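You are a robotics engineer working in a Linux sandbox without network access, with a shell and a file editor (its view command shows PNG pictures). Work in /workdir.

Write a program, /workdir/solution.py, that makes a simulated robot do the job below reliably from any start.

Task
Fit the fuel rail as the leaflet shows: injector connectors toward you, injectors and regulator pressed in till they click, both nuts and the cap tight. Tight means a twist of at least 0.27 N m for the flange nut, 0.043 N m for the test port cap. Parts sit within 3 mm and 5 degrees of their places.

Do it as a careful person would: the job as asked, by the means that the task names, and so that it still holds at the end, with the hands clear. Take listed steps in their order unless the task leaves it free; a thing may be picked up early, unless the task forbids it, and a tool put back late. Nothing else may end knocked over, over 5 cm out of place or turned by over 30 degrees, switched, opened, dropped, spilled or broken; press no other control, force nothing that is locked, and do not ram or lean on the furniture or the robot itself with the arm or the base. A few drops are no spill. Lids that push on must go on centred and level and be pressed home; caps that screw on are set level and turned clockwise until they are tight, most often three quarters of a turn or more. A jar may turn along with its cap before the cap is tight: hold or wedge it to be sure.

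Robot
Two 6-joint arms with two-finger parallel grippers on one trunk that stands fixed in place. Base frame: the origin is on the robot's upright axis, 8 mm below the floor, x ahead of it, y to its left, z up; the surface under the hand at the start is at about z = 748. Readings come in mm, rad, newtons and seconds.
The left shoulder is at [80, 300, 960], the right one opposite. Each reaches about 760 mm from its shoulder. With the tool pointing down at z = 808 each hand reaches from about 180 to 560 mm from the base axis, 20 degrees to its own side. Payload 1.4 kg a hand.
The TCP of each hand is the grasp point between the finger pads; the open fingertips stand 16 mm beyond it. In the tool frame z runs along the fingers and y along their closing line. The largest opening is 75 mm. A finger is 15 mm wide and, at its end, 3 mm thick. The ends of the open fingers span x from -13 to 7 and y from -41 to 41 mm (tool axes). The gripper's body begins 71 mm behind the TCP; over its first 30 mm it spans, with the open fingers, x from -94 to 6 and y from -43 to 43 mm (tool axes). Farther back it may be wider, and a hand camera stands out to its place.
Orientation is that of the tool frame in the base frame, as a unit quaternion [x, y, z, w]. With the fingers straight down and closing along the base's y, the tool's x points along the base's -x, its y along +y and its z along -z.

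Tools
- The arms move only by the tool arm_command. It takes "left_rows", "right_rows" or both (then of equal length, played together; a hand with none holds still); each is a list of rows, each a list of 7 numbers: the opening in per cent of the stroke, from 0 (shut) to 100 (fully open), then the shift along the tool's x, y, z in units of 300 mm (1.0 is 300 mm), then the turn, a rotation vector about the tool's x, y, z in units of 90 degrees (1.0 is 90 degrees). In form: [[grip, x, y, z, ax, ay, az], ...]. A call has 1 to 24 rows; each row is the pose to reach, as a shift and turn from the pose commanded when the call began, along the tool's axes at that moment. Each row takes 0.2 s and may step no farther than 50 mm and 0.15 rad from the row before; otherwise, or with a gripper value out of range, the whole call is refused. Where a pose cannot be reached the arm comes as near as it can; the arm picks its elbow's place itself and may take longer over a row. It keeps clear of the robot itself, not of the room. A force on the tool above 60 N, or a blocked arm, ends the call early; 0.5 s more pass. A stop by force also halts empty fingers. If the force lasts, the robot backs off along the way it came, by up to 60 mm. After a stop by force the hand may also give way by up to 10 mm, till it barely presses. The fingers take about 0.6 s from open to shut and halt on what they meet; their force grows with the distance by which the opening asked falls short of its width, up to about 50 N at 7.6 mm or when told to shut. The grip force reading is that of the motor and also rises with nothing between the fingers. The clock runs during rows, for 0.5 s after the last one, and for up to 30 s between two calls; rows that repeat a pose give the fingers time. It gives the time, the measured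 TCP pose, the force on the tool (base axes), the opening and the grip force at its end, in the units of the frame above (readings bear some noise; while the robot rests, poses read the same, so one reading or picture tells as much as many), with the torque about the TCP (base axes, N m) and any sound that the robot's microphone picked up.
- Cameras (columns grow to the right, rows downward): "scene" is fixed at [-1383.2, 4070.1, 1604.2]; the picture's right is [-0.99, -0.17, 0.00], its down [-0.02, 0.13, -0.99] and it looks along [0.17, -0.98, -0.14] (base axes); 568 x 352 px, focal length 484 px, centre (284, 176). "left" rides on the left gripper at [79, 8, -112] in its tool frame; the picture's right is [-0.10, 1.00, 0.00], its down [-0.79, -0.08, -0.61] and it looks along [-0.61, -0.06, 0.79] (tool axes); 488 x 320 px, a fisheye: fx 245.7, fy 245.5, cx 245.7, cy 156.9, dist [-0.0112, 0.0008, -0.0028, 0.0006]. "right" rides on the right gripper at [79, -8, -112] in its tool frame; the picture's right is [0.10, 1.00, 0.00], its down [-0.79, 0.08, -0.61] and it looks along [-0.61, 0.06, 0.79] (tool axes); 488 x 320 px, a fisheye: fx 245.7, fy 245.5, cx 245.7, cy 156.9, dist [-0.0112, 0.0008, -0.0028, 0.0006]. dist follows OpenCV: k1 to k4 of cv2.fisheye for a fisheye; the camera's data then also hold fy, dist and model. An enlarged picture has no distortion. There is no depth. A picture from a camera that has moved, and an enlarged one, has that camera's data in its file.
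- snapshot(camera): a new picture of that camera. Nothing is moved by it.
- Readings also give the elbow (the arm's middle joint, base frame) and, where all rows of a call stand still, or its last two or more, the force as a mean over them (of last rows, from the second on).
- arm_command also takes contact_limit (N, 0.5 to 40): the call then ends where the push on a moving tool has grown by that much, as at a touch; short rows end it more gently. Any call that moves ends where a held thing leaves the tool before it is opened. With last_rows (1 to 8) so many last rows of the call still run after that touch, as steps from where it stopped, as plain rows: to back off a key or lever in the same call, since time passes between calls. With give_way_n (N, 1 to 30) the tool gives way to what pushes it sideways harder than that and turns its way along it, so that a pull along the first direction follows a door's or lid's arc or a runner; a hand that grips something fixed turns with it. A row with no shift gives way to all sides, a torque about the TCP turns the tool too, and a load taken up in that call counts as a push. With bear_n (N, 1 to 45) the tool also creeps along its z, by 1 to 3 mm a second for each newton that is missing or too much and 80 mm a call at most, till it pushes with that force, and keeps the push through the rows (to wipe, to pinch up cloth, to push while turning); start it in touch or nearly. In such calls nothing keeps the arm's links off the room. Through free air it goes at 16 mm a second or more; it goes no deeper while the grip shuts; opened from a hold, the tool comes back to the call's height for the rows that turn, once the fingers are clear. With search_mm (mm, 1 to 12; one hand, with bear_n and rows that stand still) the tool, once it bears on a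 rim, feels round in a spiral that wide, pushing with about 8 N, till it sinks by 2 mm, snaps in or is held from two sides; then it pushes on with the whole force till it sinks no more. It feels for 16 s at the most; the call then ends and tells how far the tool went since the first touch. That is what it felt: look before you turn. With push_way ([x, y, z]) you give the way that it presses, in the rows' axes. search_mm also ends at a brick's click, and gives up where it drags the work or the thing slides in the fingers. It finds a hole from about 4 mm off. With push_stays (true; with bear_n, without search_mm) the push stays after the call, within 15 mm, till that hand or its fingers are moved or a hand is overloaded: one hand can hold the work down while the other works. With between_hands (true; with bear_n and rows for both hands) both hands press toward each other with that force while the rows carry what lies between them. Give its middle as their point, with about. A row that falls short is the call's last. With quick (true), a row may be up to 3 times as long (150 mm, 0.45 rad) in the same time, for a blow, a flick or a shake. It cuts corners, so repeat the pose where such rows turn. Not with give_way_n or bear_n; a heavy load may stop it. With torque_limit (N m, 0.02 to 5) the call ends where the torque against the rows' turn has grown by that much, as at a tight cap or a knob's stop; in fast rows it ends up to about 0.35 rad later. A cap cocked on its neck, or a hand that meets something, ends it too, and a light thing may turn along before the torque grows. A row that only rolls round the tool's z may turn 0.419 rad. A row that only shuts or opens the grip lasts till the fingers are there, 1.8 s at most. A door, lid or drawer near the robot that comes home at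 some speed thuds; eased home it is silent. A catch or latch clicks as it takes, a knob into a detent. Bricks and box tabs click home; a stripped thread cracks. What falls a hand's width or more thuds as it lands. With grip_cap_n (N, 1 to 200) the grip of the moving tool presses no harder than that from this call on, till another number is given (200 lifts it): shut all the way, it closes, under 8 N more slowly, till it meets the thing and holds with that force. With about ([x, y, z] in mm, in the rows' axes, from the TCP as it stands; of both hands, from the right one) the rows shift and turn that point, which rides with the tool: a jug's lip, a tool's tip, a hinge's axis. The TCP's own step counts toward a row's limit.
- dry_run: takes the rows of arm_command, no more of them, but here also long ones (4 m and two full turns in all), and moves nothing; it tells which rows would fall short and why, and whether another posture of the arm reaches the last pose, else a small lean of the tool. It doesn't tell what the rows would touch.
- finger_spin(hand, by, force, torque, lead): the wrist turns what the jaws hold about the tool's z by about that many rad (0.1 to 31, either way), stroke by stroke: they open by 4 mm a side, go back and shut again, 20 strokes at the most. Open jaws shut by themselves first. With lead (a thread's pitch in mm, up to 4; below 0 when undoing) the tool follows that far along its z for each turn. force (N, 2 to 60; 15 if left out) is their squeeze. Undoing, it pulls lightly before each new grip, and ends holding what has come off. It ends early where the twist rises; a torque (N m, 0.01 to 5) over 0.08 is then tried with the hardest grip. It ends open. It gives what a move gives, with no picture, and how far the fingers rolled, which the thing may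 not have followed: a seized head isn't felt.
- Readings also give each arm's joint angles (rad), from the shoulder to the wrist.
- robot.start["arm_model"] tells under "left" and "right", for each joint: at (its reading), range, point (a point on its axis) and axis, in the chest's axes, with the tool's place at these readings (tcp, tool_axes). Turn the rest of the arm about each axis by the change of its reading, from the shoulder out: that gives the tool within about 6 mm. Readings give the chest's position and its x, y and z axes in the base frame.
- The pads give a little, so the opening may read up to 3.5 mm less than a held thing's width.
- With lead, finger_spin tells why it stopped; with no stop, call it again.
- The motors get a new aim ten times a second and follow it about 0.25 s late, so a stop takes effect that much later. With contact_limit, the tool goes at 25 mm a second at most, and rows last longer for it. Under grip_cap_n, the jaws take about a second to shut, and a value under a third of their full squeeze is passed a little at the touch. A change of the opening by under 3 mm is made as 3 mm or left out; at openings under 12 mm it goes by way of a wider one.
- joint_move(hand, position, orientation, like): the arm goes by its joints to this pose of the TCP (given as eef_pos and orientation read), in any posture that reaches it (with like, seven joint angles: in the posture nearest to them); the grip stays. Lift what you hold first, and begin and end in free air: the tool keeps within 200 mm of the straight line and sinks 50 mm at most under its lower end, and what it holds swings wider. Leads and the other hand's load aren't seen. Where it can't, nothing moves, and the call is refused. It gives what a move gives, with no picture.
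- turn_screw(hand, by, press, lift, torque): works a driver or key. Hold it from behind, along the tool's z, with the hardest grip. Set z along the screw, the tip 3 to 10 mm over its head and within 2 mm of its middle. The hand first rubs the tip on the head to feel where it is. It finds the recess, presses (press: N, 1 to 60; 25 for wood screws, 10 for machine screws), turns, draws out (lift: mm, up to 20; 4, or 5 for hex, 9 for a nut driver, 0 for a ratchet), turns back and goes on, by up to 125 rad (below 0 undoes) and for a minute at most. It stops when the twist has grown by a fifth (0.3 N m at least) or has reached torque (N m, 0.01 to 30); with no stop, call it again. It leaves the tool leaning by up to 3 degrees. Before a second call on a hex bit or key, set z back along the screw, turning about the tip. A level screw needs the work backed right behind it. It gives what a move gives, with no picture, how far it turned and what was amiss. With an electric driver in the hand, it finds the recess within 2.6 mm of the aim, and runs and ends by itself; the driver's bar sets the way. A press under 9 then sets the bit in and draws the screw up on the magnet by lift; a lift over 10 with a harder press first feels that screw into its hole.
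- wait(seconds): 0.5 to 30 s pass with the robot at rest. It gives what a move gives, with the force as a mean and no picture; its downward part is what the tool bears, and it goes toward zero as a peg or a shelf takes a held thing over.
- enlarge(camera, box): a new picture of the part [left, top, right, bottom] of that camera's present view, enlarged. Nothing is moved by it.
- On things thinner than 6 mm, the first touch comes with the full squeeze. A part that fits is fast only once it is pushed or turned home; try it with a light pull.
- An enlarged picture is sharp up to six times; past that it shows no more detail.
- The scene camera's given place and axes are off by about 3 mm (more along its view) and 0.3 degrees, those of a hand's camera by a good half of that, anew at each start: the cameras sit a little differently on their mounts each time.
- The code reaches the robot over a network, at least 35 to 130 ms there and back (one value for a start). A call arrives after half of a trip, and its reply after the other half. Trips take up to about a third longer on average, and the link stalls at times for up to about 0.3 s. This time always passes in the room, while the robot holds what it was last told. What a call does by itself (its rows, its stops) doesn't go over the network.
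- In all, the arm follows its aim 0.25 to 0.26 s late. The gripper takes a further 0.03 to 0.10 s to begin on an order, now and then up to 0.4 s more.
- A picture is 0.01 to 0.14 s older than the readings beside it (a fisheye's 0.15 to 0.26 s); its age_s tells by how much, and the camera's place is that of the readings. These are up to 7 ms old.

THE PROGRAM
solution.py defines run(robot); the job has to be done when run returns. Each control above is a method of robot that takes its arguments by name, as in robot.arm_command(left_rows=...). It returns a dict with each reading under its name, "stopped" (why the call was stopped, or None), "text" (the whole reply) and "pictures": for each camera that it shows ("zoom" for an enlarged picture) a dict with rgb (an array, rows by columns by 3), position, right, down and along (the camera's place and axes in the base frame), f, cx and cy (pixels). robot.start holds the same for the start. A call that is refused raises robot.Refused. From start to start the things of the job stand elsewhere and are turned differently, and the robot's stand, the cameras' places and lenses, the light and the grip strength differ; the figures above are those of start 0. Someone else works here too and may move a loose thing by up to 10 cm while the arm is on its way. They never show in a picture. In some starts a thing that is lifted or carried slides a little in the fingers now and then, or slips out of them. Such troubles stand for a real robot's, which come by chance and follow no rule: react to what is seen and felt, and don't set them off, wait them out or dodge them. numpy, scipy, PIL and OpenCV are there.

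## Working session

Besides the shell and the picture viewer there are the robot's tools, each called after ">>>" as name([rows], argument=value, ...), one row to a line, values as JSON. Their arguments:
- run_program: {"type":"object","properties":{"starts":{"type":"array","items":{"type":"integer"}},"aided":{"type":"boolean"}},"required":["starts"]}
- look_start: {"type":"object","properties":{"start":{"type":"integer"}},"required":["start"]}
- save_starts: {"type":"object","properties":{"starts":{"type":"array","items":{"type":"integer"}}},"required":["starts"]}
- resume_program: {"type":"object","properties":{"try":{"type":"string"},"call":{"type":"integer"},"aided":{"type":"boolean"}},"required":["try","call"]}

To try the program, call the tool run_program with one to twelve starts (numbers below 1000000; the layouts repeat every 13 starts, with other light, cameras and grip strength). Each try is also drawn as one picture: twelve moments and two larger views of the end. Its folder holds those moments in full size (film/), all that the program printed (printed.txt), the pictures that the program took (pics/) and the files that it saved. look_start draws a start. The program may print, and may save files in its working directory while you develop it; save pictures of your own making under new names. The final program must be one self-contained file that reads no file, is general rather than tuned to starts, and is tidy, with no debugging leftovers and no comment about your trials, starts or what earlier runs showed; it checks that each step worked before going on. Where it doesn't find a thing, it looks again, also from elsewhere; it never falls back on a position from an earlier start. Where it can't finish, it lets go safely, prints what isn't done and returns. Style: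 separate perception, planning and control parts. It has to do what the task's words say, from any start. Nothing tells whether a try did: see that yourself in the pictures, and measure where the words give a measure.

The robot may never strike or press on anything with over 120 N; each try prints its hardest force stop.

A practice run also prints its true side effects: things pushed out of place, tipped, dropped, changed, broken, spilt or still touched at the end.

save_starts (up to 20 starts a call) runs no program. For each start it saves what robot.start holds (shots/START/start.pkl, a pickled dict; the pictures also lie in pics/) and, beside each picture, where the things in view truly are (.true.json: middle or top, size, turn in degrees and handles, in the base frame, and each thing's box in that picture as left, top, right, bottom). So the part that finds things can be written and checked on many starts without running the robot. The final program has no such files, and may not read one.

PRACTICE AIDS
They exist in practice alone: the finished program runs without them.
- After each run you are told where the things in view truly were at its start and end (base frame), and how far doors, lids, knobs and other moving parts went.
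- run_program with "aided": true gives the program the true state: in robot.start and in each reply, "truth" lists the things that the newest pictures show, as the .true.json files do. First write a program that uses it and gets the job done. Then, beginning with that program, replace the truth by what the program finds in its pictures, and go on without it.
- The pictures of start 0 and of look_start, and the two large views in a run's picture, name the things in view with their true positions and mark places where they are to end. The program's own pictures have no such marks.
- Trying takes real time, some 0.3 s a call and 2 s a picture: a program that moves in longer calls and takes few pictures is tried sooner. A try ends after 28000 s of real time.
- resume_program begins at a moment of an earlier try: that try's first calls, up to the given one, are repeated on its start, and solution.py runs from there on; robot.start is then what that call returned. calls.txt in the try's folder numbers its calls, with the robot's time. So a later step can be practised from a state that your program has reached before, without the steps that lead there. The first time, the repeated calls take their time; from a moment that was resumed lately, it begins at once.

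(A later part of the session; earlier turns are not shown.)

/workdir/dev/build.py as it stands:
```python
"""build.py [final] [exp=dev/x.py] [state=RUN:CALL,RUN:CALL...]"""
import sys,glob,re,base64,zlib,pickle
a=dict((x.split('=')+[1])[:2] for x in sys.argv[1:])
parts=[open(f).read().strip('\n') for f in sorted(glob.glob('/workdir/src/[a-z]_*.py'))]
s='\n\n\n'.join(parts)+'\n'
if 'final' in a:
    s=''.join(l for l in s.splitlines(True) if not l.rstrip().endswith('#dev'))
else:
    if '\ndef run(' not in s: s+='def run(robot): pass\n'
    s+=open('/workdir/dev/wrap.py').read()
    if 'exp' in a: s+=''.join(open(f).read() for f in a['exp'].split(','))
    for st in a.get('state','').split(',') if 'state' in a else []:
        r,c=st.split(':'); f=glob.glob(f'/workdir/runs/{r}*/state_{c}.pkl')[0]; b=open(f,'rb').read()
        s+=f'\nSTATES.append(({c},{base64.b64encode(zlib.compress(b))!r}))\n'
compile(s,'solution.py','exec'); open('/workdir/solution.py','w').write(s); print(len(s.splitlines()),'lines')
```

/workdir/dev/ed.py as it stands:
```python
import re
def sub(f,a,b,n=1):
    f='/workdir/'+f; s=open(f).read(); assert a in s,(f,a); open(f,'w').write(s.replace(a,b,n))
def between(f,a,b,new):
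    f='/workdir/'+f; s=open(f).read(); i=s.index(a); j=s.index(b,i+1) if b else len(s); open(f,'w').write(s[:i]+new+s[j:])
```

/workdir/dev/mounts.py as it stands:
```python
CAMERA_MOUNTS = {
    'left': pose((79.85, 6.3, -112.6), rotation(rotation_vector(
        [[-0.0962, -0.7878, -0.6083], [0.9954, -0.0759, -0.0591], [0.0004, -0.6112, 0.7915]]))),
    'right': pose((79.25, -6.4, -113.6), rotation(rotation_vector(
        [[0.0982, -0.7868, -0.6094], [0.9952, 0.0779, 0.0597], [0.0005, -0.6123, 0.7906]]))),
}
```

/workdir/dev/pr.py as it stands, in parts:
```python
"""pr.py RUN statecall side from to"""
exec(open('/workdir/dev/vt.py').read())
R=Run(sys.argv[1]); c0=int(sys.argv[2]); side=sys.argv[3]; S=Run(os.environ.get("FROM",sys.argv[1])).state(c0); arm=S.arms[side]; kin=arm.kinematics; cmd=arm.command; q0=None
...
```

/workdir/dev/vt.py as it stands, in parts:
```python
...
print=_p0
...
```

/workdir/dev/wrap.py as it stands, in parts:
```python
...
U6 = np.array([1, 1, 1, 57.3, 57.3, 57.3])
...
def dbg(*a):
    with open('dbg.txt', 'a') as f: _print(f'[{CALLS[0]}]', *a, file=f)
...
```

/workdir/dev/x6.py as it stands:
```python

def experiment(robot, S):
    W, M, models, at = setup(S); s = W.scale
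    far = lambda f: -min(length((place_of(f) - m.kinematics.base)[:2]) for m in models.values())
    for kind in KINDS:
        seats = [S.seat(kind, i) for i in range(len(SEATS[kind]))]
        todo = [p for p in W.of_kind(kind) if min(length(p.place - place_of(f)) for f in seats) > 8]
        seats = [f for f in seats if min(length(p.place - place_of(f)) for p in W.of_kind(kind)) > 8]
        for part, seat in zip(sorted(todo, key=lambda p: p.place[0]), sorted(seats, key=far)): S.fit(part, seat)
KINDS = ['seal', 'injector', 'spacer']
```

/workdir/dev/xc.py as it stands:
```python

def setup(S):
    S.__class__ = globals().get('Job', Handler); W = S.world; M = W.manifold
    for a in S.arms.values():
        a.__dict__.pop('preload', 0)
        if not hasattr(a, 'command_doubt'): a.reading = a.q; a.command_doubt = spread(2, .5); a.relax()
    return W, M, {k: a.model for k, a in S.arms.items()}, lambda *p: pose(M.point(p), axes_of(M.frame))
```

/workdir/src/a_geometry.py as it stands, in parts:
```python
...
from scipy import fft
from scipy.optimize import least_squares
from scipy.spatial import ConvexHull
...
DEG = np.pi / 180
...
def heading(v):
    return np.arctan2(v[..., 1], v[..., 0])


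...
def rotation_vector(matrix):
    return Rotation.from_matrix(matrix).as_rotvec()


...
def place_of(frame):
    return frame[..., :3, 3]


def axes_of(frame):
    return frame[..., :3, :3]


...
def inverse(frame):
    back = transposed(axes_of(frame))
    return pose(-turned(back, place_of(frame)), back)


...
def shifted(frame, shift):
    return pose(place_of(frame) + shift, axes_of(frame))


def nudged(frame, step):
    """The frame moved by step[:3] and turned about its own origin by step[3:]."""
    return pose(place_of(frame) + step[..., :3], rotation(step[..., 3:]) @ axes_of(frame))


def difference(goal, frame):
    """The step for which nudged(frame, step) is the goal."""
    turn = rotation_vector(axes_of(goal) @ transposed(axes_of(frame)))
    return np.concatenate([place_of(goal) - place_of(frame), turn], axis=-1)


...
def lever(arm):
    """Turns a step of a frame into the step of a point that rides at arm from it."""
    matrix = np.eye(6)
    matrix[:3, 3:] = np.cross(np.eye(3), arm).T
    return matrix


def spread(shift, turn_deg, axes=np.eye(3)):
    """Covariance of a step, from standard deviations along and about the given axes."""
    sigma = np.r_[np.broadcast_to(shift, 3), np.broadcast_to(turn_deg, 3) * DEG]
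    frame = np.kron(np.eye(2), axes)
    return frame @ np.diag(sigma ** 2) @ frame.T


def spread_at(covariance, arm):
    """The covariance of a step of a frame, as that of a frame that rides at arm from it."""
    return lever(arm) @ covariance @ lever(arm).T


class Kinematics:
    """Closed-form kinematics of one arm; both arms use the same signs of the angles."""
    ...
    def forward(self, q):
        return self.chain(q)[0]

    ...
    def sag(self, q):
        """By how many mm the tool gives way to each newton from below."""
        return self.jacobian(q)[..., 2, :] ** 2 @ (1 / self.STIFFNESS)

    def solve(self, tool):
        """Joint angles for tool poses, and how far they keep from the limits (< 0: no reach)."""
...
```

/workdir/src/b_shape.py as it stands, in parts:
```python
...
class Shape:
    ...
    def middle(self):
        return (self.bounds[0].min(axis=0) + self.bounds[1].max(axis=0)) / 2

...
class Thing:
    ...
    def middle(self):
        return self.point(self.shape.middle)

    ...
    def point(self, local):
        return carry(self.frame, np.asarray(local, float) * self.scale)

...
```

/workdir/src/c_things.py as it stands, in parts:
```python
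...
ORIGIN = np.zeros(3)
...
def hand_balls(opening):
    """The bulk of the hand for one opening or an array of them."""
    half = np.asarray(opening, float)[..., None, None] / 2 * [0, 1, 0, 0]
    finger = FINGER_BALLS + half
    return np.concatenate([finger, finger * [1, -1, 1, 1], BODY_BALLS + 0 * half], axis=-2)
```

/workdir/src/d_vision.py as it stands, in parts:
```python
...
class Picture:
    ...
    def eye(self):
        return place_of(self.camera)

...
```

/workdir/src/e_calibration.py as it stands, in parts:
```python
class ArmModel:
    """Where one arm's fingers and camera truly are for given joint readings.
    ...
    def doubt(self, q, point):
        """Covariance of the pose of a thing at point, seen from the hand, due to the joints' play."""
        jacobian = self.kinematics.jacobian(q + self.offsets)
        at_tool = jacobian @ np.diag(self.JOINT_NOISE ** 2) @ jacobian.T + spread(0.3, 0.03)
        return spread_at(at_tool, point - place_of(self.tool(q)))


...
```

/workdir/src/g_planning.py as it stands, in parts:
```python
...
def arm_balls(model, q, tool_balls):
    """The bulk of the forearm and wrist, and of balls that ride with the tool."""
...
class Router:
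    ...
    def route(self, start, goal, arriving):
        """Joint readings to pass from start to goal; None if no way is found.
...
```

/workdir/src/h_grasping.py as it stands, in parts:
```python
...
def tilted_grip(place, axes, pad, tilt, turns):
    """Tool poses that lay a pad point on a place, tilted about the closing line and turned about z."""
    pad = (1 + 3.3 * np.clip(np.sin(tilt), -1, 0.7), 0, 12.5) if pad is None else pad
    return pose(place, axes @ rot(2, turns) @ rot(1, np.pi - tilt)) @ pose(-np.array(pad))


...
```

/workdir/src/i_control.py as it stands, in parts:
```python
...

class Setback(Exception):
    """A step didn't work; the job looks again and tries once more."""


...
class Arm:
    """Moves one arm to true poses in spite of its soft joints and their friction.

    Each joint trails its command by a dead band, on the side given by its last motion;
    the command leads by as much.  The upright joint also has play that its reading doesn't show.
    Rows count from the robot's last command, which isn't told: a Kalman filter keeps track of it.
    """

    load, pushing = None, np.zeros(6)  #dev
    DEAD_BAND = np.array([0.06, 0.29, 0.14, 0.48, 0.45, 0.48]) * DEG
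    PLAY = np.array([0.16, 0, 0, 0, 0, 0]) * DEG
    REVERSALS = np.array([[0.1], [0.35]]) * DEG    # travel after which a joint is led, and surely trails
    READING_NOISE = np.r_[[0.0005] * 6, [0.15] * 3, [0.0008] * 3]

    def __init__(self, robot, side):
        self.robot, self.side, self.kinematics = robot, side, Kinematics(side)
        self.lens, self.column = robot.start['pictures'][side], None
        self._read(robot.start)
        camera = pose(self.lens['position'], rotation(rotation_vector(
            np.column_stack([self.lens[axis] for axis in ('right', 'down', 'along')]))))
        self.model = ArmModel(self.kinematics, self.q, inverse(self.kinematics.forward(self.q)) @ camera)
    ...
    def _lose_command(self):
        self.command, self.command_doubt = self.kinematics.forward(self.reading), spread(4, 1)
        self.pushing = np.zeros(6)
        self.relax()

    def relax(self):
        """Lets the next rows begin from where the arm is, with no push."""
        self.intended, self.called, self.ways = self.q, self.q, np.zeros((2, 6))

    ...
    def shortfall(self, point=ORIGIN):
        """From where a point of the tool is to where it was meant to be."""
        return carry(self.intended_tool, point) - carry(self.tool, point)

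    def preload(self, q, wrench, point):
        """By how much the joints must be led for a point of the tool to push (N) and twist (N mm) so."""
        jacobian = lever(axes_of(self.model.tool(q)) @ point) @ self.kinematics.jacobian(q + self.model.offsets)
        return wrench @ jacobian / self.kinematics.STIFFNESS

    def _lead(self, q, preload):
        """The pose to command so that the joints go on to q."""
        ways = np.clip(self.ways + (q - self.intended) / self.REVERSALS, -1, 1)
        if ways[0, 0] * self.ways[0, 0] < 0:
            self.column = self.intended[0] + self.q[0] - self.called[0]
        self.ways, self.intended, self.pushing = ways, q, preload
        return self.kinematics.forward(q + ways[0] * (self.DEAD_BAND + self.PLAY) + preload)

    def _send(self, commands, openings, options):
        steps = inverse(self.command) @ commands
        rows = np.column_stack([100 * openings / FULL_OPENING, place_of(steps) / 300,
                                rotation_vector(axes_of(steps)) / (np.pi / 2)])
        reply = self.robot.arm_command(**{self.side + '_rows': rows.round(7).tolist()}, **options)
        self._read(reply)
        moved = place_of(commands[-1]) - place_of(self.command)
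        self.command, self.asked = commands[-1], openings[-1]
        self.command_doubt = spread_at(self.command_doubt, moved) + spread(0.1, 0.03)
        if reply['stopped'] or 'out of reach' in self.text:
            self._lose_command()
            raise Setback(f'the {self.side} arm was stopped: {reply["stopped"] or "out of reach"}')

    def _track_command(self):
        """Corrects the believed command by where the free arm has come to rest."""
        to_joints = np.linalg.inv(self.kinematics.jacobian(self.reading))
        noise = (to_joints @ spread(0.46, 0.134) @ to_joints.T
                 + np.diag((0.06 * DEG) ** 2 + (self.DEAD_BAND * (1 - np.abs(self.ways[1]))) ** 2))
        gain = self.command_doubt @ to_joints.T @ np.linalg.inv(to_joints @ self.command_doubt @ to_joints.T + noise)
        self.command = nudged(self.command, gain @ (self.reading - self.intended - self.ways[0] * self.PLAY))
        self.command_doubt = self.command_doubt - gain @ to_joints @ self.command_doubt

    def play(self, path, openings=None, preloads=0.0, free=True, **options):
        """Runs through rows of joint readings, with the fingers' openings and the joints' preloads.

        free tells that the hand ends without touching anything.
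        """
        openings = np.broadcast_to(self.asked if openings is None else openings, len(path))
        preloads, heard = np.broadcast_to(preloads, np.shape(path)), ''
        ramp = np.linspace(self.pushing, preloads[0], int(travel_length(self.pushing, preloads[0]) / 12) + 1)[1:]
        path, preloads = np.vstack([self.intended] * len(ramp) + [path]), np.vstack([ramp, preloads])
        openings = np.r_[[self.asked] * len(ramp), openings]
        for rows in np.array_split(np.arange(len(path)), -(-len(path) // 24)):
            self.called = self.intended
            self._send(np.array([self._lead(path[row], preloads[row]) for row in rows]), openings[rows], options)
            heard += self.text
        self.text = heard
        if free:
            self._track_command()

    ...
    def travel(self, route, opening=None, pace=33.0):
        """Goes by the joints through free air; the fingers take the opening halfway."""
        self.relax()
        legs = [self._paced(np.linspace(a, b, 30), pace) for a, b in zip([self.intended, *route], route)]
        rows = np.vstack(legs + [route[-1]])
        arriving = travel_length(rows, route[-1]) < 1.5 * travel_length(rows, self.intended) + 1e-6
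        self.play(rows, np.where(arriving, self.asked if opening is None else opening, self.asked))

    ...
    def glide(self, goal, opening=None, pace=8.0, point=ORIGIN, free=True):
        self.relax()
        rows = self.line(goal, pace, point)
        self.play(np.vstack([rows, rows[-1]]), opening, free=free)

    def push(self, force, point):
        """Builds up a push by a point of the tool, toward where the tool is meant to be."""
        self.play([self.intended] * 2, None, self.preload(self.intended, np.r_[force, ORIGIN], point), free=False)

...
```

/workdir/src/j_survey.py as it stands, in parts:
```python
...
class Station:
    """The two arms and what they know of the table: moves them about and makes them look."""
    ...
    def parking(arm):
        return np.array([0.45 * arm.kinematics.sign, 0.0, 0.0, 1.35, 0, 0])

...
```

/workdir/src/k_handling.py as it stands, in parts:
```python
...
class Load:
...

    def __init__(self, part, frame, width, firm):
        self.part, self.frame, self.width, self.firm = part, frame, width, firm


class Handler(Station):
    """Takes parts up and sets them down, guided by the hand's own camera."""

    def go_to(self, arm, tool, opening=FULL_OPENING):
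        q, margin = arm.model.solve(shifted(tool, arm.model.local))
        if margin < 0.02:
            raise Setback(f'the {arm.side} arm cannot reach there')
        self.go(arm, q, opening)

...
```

View /workdir/runs/038_start22/film.png

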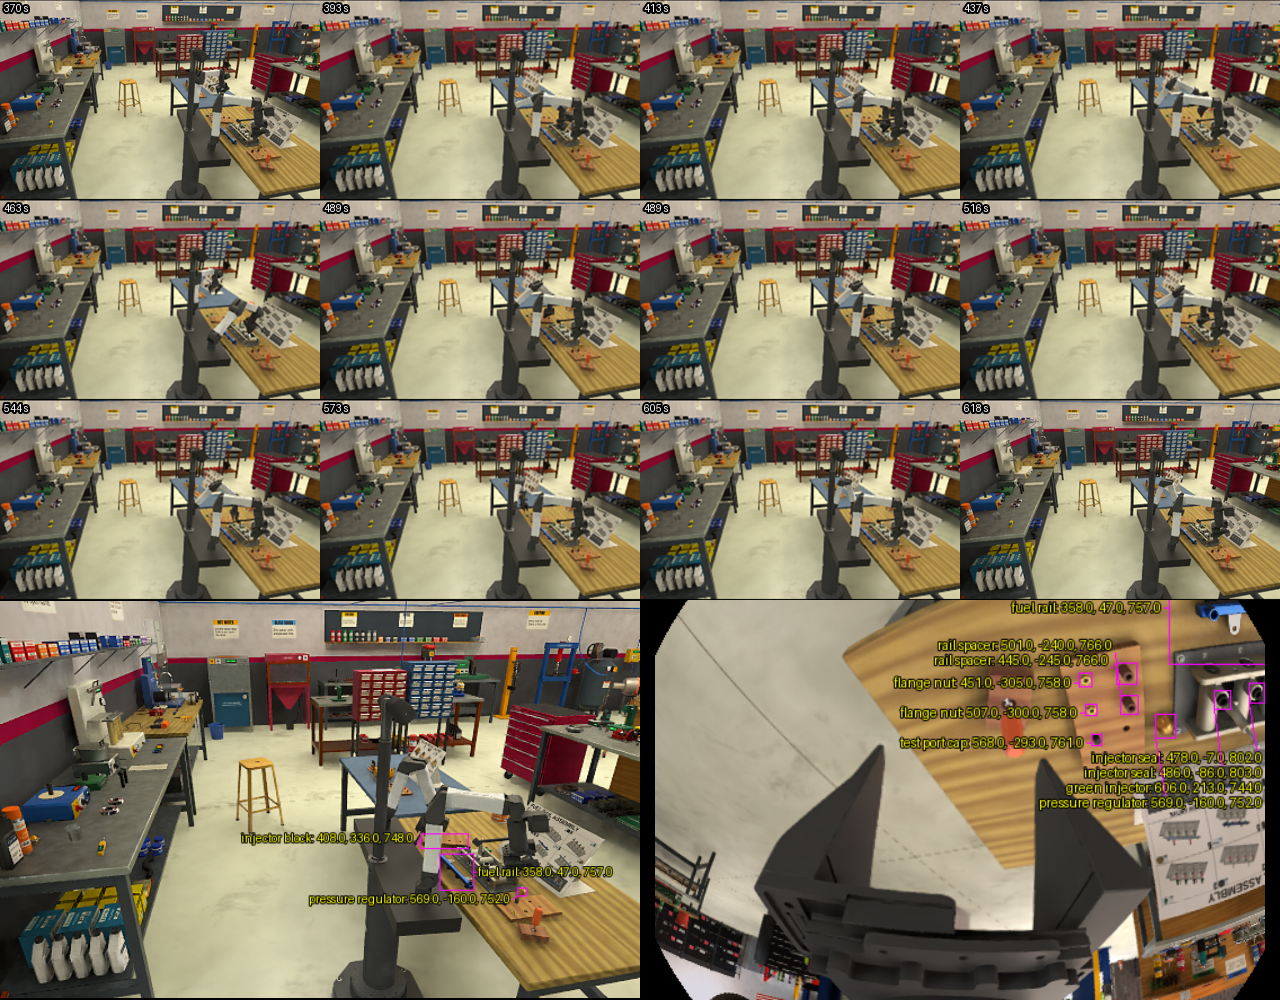

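```bash
cd /workdir && cat > /tmp/e.py <<'EOF'
exec(open('/workdir/dev/ed.py').read())
f='src/i_control.py'
sub(f,"a Kalman filter keeps track of it.\n","a Kalman filter keeps track of it,\n    and of how far the joints droop in the present posture.\n")
sub(f,"    READING_NOISE","    DROOP = np.array([0.03, 0.07, 0.07, 0.15, 0.3, 0.2]) * DEG\n    READING_NOISE")
between(f,"        self.command, self.command_doubt = self.kin","        self.relax()","""        self.command, self.doubt = self.kinematics.forward(self.reading), block_diag(spread(4, 1), np.diag(self.DROOP ** 2))
        self.pushing, self.droop = np.zeros(6), np.zeros(6)
""")
sub('src/a_geometry.py',"from scipy.optimize","from scipy.linalg import block_diag\nfrom scipy.optimize")
sub(f,"+ self.PLAY) + preload)","+ self.PLAY) + preload + self.droop)")
sub(f,"        moved = place_of(commands[-1]) - place_of(self.command)\n","        carried = block_diag(lever(place_of(commands[-1]) - place_of(self.command)), np.eye(6))\n")
sub(f,"        self.command_doubt = spread_at(self.command_doubt, moved) + spread(0.1, 0.03)\n","        self.doubt = carried @ self.doubt @ carried.T + block_diag(spread(0.1, 0.03), np.diag(self.DROOP ** 2) / 16)\n")
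between(f,"        gain = self.command_doubt","    def play(","""        effect = np.hstack([to_joints, -np.eye(6)])
        gain = self.doubt @ effect.T @ np.linalg.inv(effect @ self.doubt @ effect.T + noise)
        step = gain @ (self.reading - self.intended - self.ways[0] * self.PLAY)
        self.command, self.droop = nudged(self.command, step[:6]), self.droop + step[6:]
        self.doubt = self.doubt - gain @ effect @ self.doubt

    def guess_droop(self, q):
        \"\"\"Begins anew with the droop, from the weight of the load in that posture.\"\"\"
        weight = self.load and WEIGHTS[self.load.part.kind] * self.load.part.scale ** 3
        self.droop = self.preload(q, np.r_[weight * Z, ORIGIN], self.load.middle) if weight else np.zeros(6)
        self.doubt = block_diag(self.doubt[:6, :6], np.diag(self.DROOP ** 2) + np.outer(self.droop, self.droop) / 6)

""")
sub(f,"        self.relax()\n        legs","        self.relax()\n        self.guess_droop(route[-1])\n        legs")
sub(f,"class Setback(","WEIGHTS = {'seal': 0, 'injector': 0.7, 'spacer': 0, 'rail': 3.5, 'nut': 0, 'cap': 0, 'regulator': 0.9}\n\n\nclass Setback(")
sub('src/k_handling.py',"part, frame, width, firm\n","part, frame, width, firm\n\n    @property\n    def middle(self):\n        return self.part.at(self.frame).middle\n")
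sub('dev/xc.py',"        if not hasattr(a, 'command_doubt'): a.reading = a.q; a.command_doubt = spread(2, .5); a.relax()","        if not hasattr(a, 'doubt'): a.reading = a.q; a.doubt = block_diag(spread(2, .5), np.diag(a.DROOP ** 2)); a.droop = np.zeros(6); a.relax()")
open('/workdir/dev/x8.py','w').write('''
def experiment(robot, S):
    A = Arm(robot, 'left'); B = Arm(robot, 'right'); B.travel([Station.parking(B)])
    kin = A.kinematics; rng = np.random.default_rng(1); out = []
    for opening in (75, 20):
      A.travel([np.array([0, .2, .3, 1., 0, 0])], opening); A.glide(shifted(A.tool, [10, 10, 10]))
      n = 0
      while n < 150:
        q = rng.uniform([-1.5, -.2, 0, -.8, -1.2, -1.9], [.9, .9, 1.4, 1.4, 1.2, 1.9]); T = kin.forward(q); b = arm_balls(A.model, q, hand_balls(opening))
        if not (70 < (b[:, 0] - b[:, 3]).min() < 200 and 740 < T[2, 3] < 1000 and T[2, 2] < 0 and T[0, 3] > 190 and np.abs(kin.solve(T)[0] - q).max() < 1e-3): continue
        st = inverse(A.command) @ T
        r = robot.dry_run(left_rows=[[opening / .75, *place_of(st) / 300, *rotation_vector(axes_of(st)) / (np.pi / 2)]])
        out.append((q, opening, r['text'])); n += 1
    pickle.dump(out, open('D.pkl', 'wb'))
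''')
open('/workdir/dev/x9.py','w').write('''
def experiment(robot, S):
    W, M, models, at = setup(S); s = W.scale; arm = S.arms['left']
    spot = M.point((-32, 90, 57.7))
    az = heading(spot - arm.kinematics.base)
    for tilt, turn in ((45, 0), (40, 70), (10, 0)):
        tip = np.array([6, 0, 16.]); tool = tilted_grip(spot, np.eye(3), tip, tilt * DEG, az + turn * DEG)
        try:
            S.go_to(arm, shifted(tool, 25 * Z), 3); arm.glide(tool, pace=3, free=False); dbg('sag', arm.kinematics.sag(arm.q), arm.q)
            for f in range(10, 62, 4):
                arm.push(-f * Z, tip); dbg(f, difference(arm.command, arm.kinematics.forward(arm.reading)) * U6, (arm.kinematics.solve(arm.command)[0] - arm.reading) / DEG, arm.shortfall(tip), arm.force)
        except Setback as e: dbg(e)
        arm.glide(shifted(arm.tool, 35 * Z))
''')
EOF
python3 /tmp/e.py; python3 dev/build.py exp=dev/xc.py,dev/x8.py
```

```text
2716 lines
```

>>> run_program(starts=[22])

```text
start 22: the program ran to its end; ended at 31 s after 305 calls; force stops 0; side effects: none; picture: runs/039_start22/film.png
truly, at the start (base frame, mm): injector seal middle [334.0, 389.0, 765.0], turned -104.0 degrees; injector seal middle [389.0, 375.0, 765.0], turned -104.0 degrees; injector seal middle [444.0, 362.0, 765.0], turned -104.0 degrees; injector seal middle [498.0, 348.0, 765.0], turned -104.0 degrees; fuel rail middle [358.0, 47.0, 757.0], turned -83.0 degrees; rail spacer middle [445.0, -245.0, 766.0], turned -84.0 degrees; rail spacer middle [501.0, -240.0, 766.0], turned -84.0 degrees; green injector middle [291.0, 458.0, 744.0], turned -171.0 degrees; green injector middle [606.0, 213.0, 744.0], turned -24.0 degrees; green injector middle [481.0, 238.0, 745.0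], turned 83.0 degrees; green injector middle [353.0, 498.0, 744.0], turned 121.0 degrees; flange nut middle [451.0, -305.0, 758.0], turned -84.0 degrees; flange nut middle [507.0, -300.0, 758.0], turned -84.0 degrees; pressure regulator middle [569.0, -160.0, 752.0], turned -55.0 degrees; test port cap middle [568.0, -293.0, 761.0], turned -84.0 degrees; nut driver middle [464.0, -421.0, 804.0], turned -109.0 degrees
truly, at the end (base frame, mm): injector seal middle [334.0, 389.0, 765.0], turned -104.0 degrees; injector seal middle [389.0, 375.0, 765.0], turned -104.0 degrees; injector seal middle [444.0, 362.0, 765.0], turned -104.0 degrees; injector seal middle [498.0, 348.0, 765.0], turned -104.0 degrees; fuel rail middle [358.0, 47.0, 757.0], turned -83.0 degrees; rail spacer middle [445.0, -245.0, 766.0], turned -84.0 degrees; rail spacer middle [501.0, -240.0, 766.0], turned -84.0 degrees; green injector middle [291.0, 458.0, 744.0], turned -171.0 degrees; green injector middle [606.0, 213.0, 744.0], turned -24.0 degrees; green injector middle [481.0, 238.0, 745.0], turned 83.0 degrees; green injector middle [353.0, 498.0, 744.0], turned 121.0 degrees; flange nut middle [451.0, -305.0, 758.0], turned -84.0 degrees; flange nut middle [507.0, -300.0, 758.0], turned -84.0 degrees; pressure regulator middle [569.0, -160.0, 752.0], turned -55.0 degrees; test port cap middle [568.0, -293.0, 761.0], turned -84.0 degrees; injector block middle [408.0, 336.0, 748.0], turned -104.0 degrees
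```

```bash
cd /workdir && python3 dev/build.py exp=dev/xc.py,dev/x9.py state=025_start22:148; cat > /tmp/b.py <<'EOF'
exec(open('/workdir/dev/vt.py').read())
D=pickle.load(open(glob.glob('/workdir/runs/039*/D.pkl')[0],'rb'))
from collections import Counter
print(Counter(re.sub(r'[-\d.]+','#',t)[:230] for _,_,t in D).most_common(8))
kin=Kinematics('left'); m=ArmModel(kin,np.zeros(6),np.eye(4))
B=np.array([arm_balls(m,q,hand_balls(o)) for q,o,t in D]); hit=np.array(['body' in t for _,_,t in D]); ok=np.array(['short' not in t for _,_,t in D]); print(hit.sum(),ok.sum())
best=[]
for x in range(90,200,4):
  for lo in range(760,880,10):
    for hi in range(870,960,6):
      for yy in (340,370,400,450,500):
        d=(np.sqrt(np.maximum(B[...,0]-x,0)**2+np.maximum(np.maximum(lo-B[...,2],B[...,2]-hi),0)**2+np.maximum(B[...,1]-yy,0)**2)-B[...,3]).min(1)
        best.append(((hit&(d>0)).sum()*4+(ok&(d<=0)).sum(),(hit&(d>0)).sum(),x,lo,hi,yy))
print(sorted(best)[:8])
EOF
python3 /tmp/b.py
```

```text
2717 lines
[('every row is in reach', 259), ("left hand would fall short: row # (row #: the arm would meet the robot's body; short by # mm and # rad; no clear posture reaches the last pose from here; it does with the tool turned by [#, #, #] rad about the base axes)", 29), ("left hand would fall short: row # (row #: the arm would meet the robot's body; short by # mm and # rad; no clear posture reaches the last pose from here)", 11), ("left hand would fall short: row # (row #: the arm would meet the robot's body; short by # mm and # rad; another posture of the arm reaches the last pose)", 1)]
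41 259
[(np.int64(20), np.int64(3), 154, 760, 876, 450), (np.int64(20), np.int64(3), 154, 770, 876, 450), (np.int64(20), np.int64(3), 154, 780, 876, 450), (np.int64(20), np.int64(3), 154, 790, 876, 450), (np.int64(20), np.int64(3), 154, 800, 876, 450), (np.int64(20), np.int64(3), 154, 810, 876, 450), (np.int64(21), np.int64(3), 158, 760, 870, 450), (np.int64(21), np.int64(3), 158, 760, 876, 450)]
```

>>> resume_program(try="025_start22", call=148)

```text
start 22: the program ran to its end; ended at 445 s after 49 calls; force stops 1, the hardest at 62 N; side effects: none; picture: runs/040_start22/film.png
truly, at the start (base frame, mm): injector seal middle [334.0, 389.0, 765.0], turned -104.0 degrees; injector seal middle [389.0, 375.0, 765.0], turned -104.0 degrees; injector seal middle [444.0, 362.0, 765.0], turned -104.0 degrees; injector seal middle [498.0, 348.0, 765.0], turned -104.0 degrees; fuel rail middle [358.0, 47.0, 757.0], turned -83.0 degrees; rail spacer middle [445.0, -245.0, 766.0], turned -84.0 degrees; rail spacer middle [501.0, -240.0, 766.0], turned -84.0 degrees; green injector middle [291.0, 458.0, 744.0], turned -171.0 degrees; green injector middle [606.0, 213.0, 744.0], turned -24.0 degrees; green injector middle [481.0, 238.0, 745.0], turned 83.0 degrees; green injector middle [353.0, 498.0, 744.0], turned 121.0 degrees; flange nut middle [451.0, -305.0, 758.0], turned -84.0 degrees; flange nut middle [507.0, -300.0, 758.0], turned -84.0 degrees; pressure regulator middle [569.0, -160.0, 752.0], turned -55.0 degrees; test port cap middle [568.0, -293.0, 761.0], turned -84.0 degrees; nut driver middle [464.0, -421.0, 804.0], turned -109.0 degrees
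truly, at the end (base frame, mm): injector seal middle [334.0, 389.0, 765.0], turned -104.0 degrees; injector seal middle [389.0, 375.0, 765.0], turned -104.0 degrees; injector seal middle [444.0, 362.0, 765.0], turned -104.0 degrees; injector seal middle [498.0, 348.0, 765.0], turned -104.0 degrees; fuel rail middle [358.0, 47.0, 757.0], turned -83.0 degrees; rail spacer middle [445.0, -245.0, 766.0], turned -84.0 degrees; rail spacer middle [501.0, -240.0, 766.0], turned -84.0 degrees; green injector middle [291.0, 458.0, 744.0], turned -171.0 degrees; green injector middle [606.0, 213.0, 744.0], turned -24.0 degrees; green injector middle [481.0, 238.0, 745.0], turned 83.0 degrees; green injector middle [353.0, 498.0, 744.0], turned 121.0 degrees; flange nut middle [451.0, -305.0, 758.0], turned -84.0 degrees; flange nut middle [507.0, -300.0, 758.0], turned -84.0 degrees; pressure regulator middle [569.0, -160.0, 752.0], turned -55.0 degrees; test port cap middle [568.0, -293.0, 761.0], turned -84.0 degrees; injector block middle [408.0, 336.0, 748.0], turned -104.0 degrees
```

```bash
cd /workdir && cut -c1-220 runs/040*/dbg.txt | sed 's/  */ /g'
```

```text
[150] sag 1.2421013393689173 [-0.47 0.39 0.75 -0.35 0. 0.06]
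[151] 10 [-11. 5.18 -11.24 1.62 2.9 -0.16] [-0.08 0.65 0.23 2.44 0.05 0.15] [-1.15 -4.34 2.6 ] [-6.7 2.3 12.6]
[152] 14 [-15.49 7.69 -15.08 2.11 4.34 -0.2 ] [ 0.06 0.81 0.16 3.85 -0.24 0.14] [-1.14 -4.9 3.53] [-8. 3.8 20.1]
[153] 18 [-19.97 10. -19.21 2.84 5.77 -0.2 ] [ 0.07 1.08 -0.03 5.39 -0.24 0.15] [-0.73 -4.99 4.04] [-11.2 6.2 21.7]
[154] 22 [-24.73 11.26 -22.27 3.33 6.8 -0.32] [-0.07 1.18 0.11 6.28 -0.23 0.12] [ 0.03 -5.29 5.52] [-9.2 4.3 25.2]
[155] 26 [-28.93 13.15 -25.05 3.87 7.98 -0.34] [-0.08 1.3 0.03 7.53 -0.27 0.11] [ 0.95 -5.86 7.15] [-8.9 4.8 25.4]
[156] 30 [-32.64 14.56 -26.65 4.3 8.67 -0.38] [-0.18 1.3 0.2 8.17 -0.17 0.11] [ 2.85 -6.38 9.87] [-8.7 3.4 26.5]
[157] 34 [-37.18 17.58 -30.26 4.79 9.82 -0.31] [-0.05 1.54 0.38 9. -0.28 0.11] [ 3.11 -6.82 10.4 ] [-13. 6. 30.7]
[158] 38 [-41.71 20.29 -33.36 5.34 10.94 -0.27] [ 0.02 1.73 0.49 9.94 -0.31 0.12] [ 3.66 -7.15 11.32] [-14.2 7.6 36.5]
[159] 42 [-45.67 21.53 -35.52 5.95 12.1 -0.36] [-0.1 1.94 0.2 11.34 -0.26 0.12] [ 5.41 -7.78 13.05] [-14.1 6.4 38.4]
[160] 46 [-51.41 24.82 -39.21 6.37 13.12 -0.32] [-0. 2.13 0.8 11.65 -0.37 0.11] [ 4.81 -7.8 13.11] [-20.2 10.5 46.3]
[161] 50 [-55.75 25.53 -41.03 6.7 13.69 -0.49] [-0.23 2.3 1.14 11.79 -0.28 0.12] [ 6.78 -8.4 14.93] [-22.6 9.7 52.6]
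[162] 54 [-60.49 29.02 -44.02 7.32 14.86 -0.36] [-0.09 2.54 1.27 12.75 -0.28 0.13] [ 7.1 -8.48 15.41] [-21.5 11. 54. ]
[163] TEXT stopped in row 2 (left hand): the force on the tool passed its limit at 62 N (the readings are from after the stop); the commanded pose is now the measured one ['stops so far: 1, the hardest at 62 N', 'stopped
[163] the left arm was stopped: stopped in row 2 (left hand): the force on the tool passed its limit at 62 N (the readings are from after the stop); the commanded pose is now the measured one
[164] TEXT None ['stops so far: 1, the hardest at 62 N']
[165] TEXT None ['stops so far: 1, the hardest at 62 N']
[166] TEXT None ['stops so far: 1, the hardest at 62 N']
[167] TEXT None ['stops so far: 1, the hardest at 62 N']
[167] sag 1.043174643803099 [-0.65 0.65 0.16 0.63 0.67 -1.3 ]
[168] TEXT None ['stops so far: 1, the hardest at 62 N']
[168] 10 [-7.81 -3.35 -9.64 -1.42 2.75 -0.51] [ 0.06 0.8 0.24 0.13 -2.84 0.26] [0.47 0.01 1.9 ] [-0.08 -2.23 12.23]
[169] TEXT None ['stops so far: 1, the hardest at 62 N']
[169] 14 [-11.77 -5.18 -13.09 -2.29 3.79 -0.66] [ 0.05 0.88 0.64 -0.02 -4.17 0.25] [0.81 0. 2.51] [-4. 0.9 15. ]
[170] TEXT None ['stops so far: 1, the hardest at 62 N']
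[170] 18 [-15.25 -7.04 -16.13 -2.81 5.24 -0.64] [ 0.06 1.45 0.08 0.93 -5.45 0.06] [ 1.48 -0.1 3.4 ] [-3.7 -0.8 19.7]
[171] TEXT None ['stops so far: 1, the hardest at 62 N']
[171] 22 [-19.73 -8.95 -19.38 -3.79 6.27 -0.63] [ 0.03 1.47 0.59 0.75 -6.83 -0.14] [ 1.49 -0.1 3.96] [-4. -1. 24.2]
[172] TEXT None ['stops so far: 1, the hardest at 62 N']
[172] 26 [-21.46 -11.54 -20.82 -4.88 7.04 -0.57] [ 0.13 1.57 0.55 0.65 -8.16 -0.16] [ 3.9 -1.7 6.23] [-2.5 0.9 26.6]
[173] TEXT None ['stops so far: 1, the hardest at 62 N']
[173] 30 [-25.45 -13.7 -22.44 -5.74 8.04 -0.69] [ 0.08 1.53 0.82 0.7 -9.46 -0.16] [ 4.57 -1.82 8.2 ] [-2.7 1.3 27.3]
[174] TEXT None ['stops so far: 1, the hardest at 62 N']
[174] 34 [-29.01 -15.8 -24.15 -6.33 9.33 -0.77] [ 0.06 1.87 0.45 1.41 -10.71 -0.18] [ 5.54 -2.01 9.94] [-0.8 -1.3 28.8]
[175] TEXT None ['stops so far: 1, the hardest at 62 N']
[175] 38 [-33.29 -17.2 -27.12 -7.22 10.19 -0.7 ] [ 0.05 1.87 1.12 0.94 -11.93 -0.27] [ 5.93 -1.67 10.3 ] [-3. 1.6 30.8]
[176] TEXT None ['stops so far: 1, the hardest at 62 N']
[176] 42 [-37.17 -18.89 -29.89 -7.93 11.42 -0.72] [ 0.07 2.2 1.12 1.16 -13.23 -0.26] [ 6.53 -1.8 10.71] [ 0.3 -0.6 35.4]
[177] TEXT None ['stops so far: 1, the hardest at 62 N']
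[177] 46 [-41.66 -21.25 -31.81 -8.69 12.55 -0.82] [ -0.04 2.36 1.25 1.35 -14.51 -0.29] [ 7. -1.84 11.87] [-4. 1.2 39.6]
[178] TEXT None ['stops so far: 1, the hardest at 62 N']
[178] 50 [-45.81 -23. -34.15 -9.47 13.64 -0.76] [ -0.05 2.56 1.46 1.38 -15.78 -0.36] [ 7.53 -1.89 12.46] [-4.2 1.3 43.9]
[179] TEXT None ['stops so far: 1, the hardest at 62 N']
[179] 54 [-49.96 -24.48 -36.28 -10.18 14.72 -0.74] [ -0.06 2.75 1.68 1.41 -16.99 -0.36] [ 8.09 -1.67 13.14] [-4.8 3.2 47.1]
[180] TEXT None ['stops so far: 1, the hardest at 62 N']
[180] 58 [-54.17 -26.33 -38.52 -10.92 15.92 -0.73] [ -0.07 3.04 1.76 1.56 -18.31 -0.36] [ 8.58 -1.84 13.56] [-0.1 -1.1 49.9]
[181] TEXT None ['stops so far: 1, the hardest at 62 N']
[182] TEXT None ['stops so far: 1, the hardest at 62 N']
[183] TEXT None ['stops so far: 1, the hardest at 62 N']
[183] sag 0.6777001468855615 [-0.47 0.74 -0.07 0.73 -0.01 0.05]
[184] TEXT None ['stops so far: 1, the hardest at 62 N']
[184] 10 [-2.37 2.43 -7.64 0.28 0.78 0.71] [ 0.21 0.81 0.48 -0.48 -0.03 -0.51] [0.59 0.89 1.71] [-3.3 1.5 13.5]
[185] TEXT None ['stops so far: 1, the hardest at 62 N']
[185] 14 [-3.68 3.18 -9.64 0.41 1.04 0.72] [ 0.22 0.96 0.73 -0.58 -0.02 -0.51] [0.8 0.89 2.34] [-2.8 2.1 18.5]
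[186] TEXT None ['stops so far: 1, the hardest at 62 N']
[186] 18 [ -5.07 3.05 -11.74 0.62 1.47 0.63] [ 0.12 1.36 0.56 -0.33 -0.04 -0.51] [1.2 0.66 2.87] [-1.6 0.7 21.4]
[187] TEXT None ['stops so far: 1, the hardest at 62 N']
[187] 22 [ -5.85 3.21 -13.19 0.66 1.34 0.63] [ 0.06 1.28 1.08 -0.87 0.07 -0.56] [2.3 0.46 3.99] [-1.5 0.3 25.4]
[188] TEXT None ['stops so far: 1, the hardest at 62 N']
[188] 26 [ -5.71 3.66 -14.94 0.77 1.74 0.69] [ 0.16 1.82 0.59 -0.51 -0.03 -0.54] [ 3.62 -0.5 4.84] [ 1.1 -0.5 28.1]
[189] TEXT None ['stops so far: 1, the hardest at 62 N']
[189] 30 [ -6.72 2.96 -14.1 0.85 1.72 0.53] [-0.02 1.66 0.68 -0.42 0.06 -0.55] [ 4.85 -0.82 8.24] [-0.8 0.2 27.9]
[190] TEXT None ['stops so far: 1, the hardest at 62 N']
[190] 34 [ -7.24 4.85 -15.38 0.82 1.97 0.77] [ 0.23 1.73 0.9 -0.51 -0.1 -0.55] [ 5.12 -1.33 9.51] [-1.1 1.7 30.2]
[191] TEXT None ['stops so far: 1, the hardest at 62 N']
[191] 38 [ -9.07 4.31 -17.56 1.01 2.11 0.56] [ 0.01 1.89 1.2 -0.74 0.01 -0.55] [ 5.67 -1.2 9.86] [ 1.3 -1. 34.8]
[192] TEXT None ['stops so far: 1, the hardest at 62 N']
[192] 42 [ -9.87 5.96 -19.7 1.09 2.52 0.76] [ 0.21 2.19 1.23 -0.68 -0.11 -0.56] [ 5.79 -1.66 10.26] [ 2.6 -1. 38.2]
[193] TEXT None ['stops so far: 1, the hardest at 62 N']
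[193] 46 [-11.53 6.18 -22.02 1.25 2.84 0.68] [ 0.14 2.45 1.38 -0.74 -0.11 -0.56] [ 6.01 -1.75 10.45] [-0.9 1. 39.4]
[194] TEXT None ['stops so far: 1, the hardest at 62 N']
[194] 50 [-13.16 6.29 -23.77 1.41 3.13 0.58] [ 0.05 2.66 1.48 -0.72 -0.11 -0.55] [ 6.32 -1.86 11.2 ] [-2.5 1.5 43.3]
[195] TEXT None ['stops so far: 1, the hardest at 62 N']
[195] 54 [-14.25 7.58 -25.48 1.53 3.56 0.7 ] [ 0.17 2.95 1.45 -0.53 -0.2 -0.55] [ 6.44 -2.23 11.98] [ 1.3 -1. 49.1]
[196] TEXT None ['stops so far: 1, the hardest at 62 N']
[196] 58 [-15.48 8.66 -27.45 1.72 3.84 0.77] [ 0.22 3.17 1.6 -0.58 -0.16 -0.58] [ 6.75 -2.24 12.48] [-2.6 1.3 50.9]
[197] TEXT None ['stops so far: 1, the hardest at 62 N']
[197] wall 38 cpu 1 calls wall 37
```

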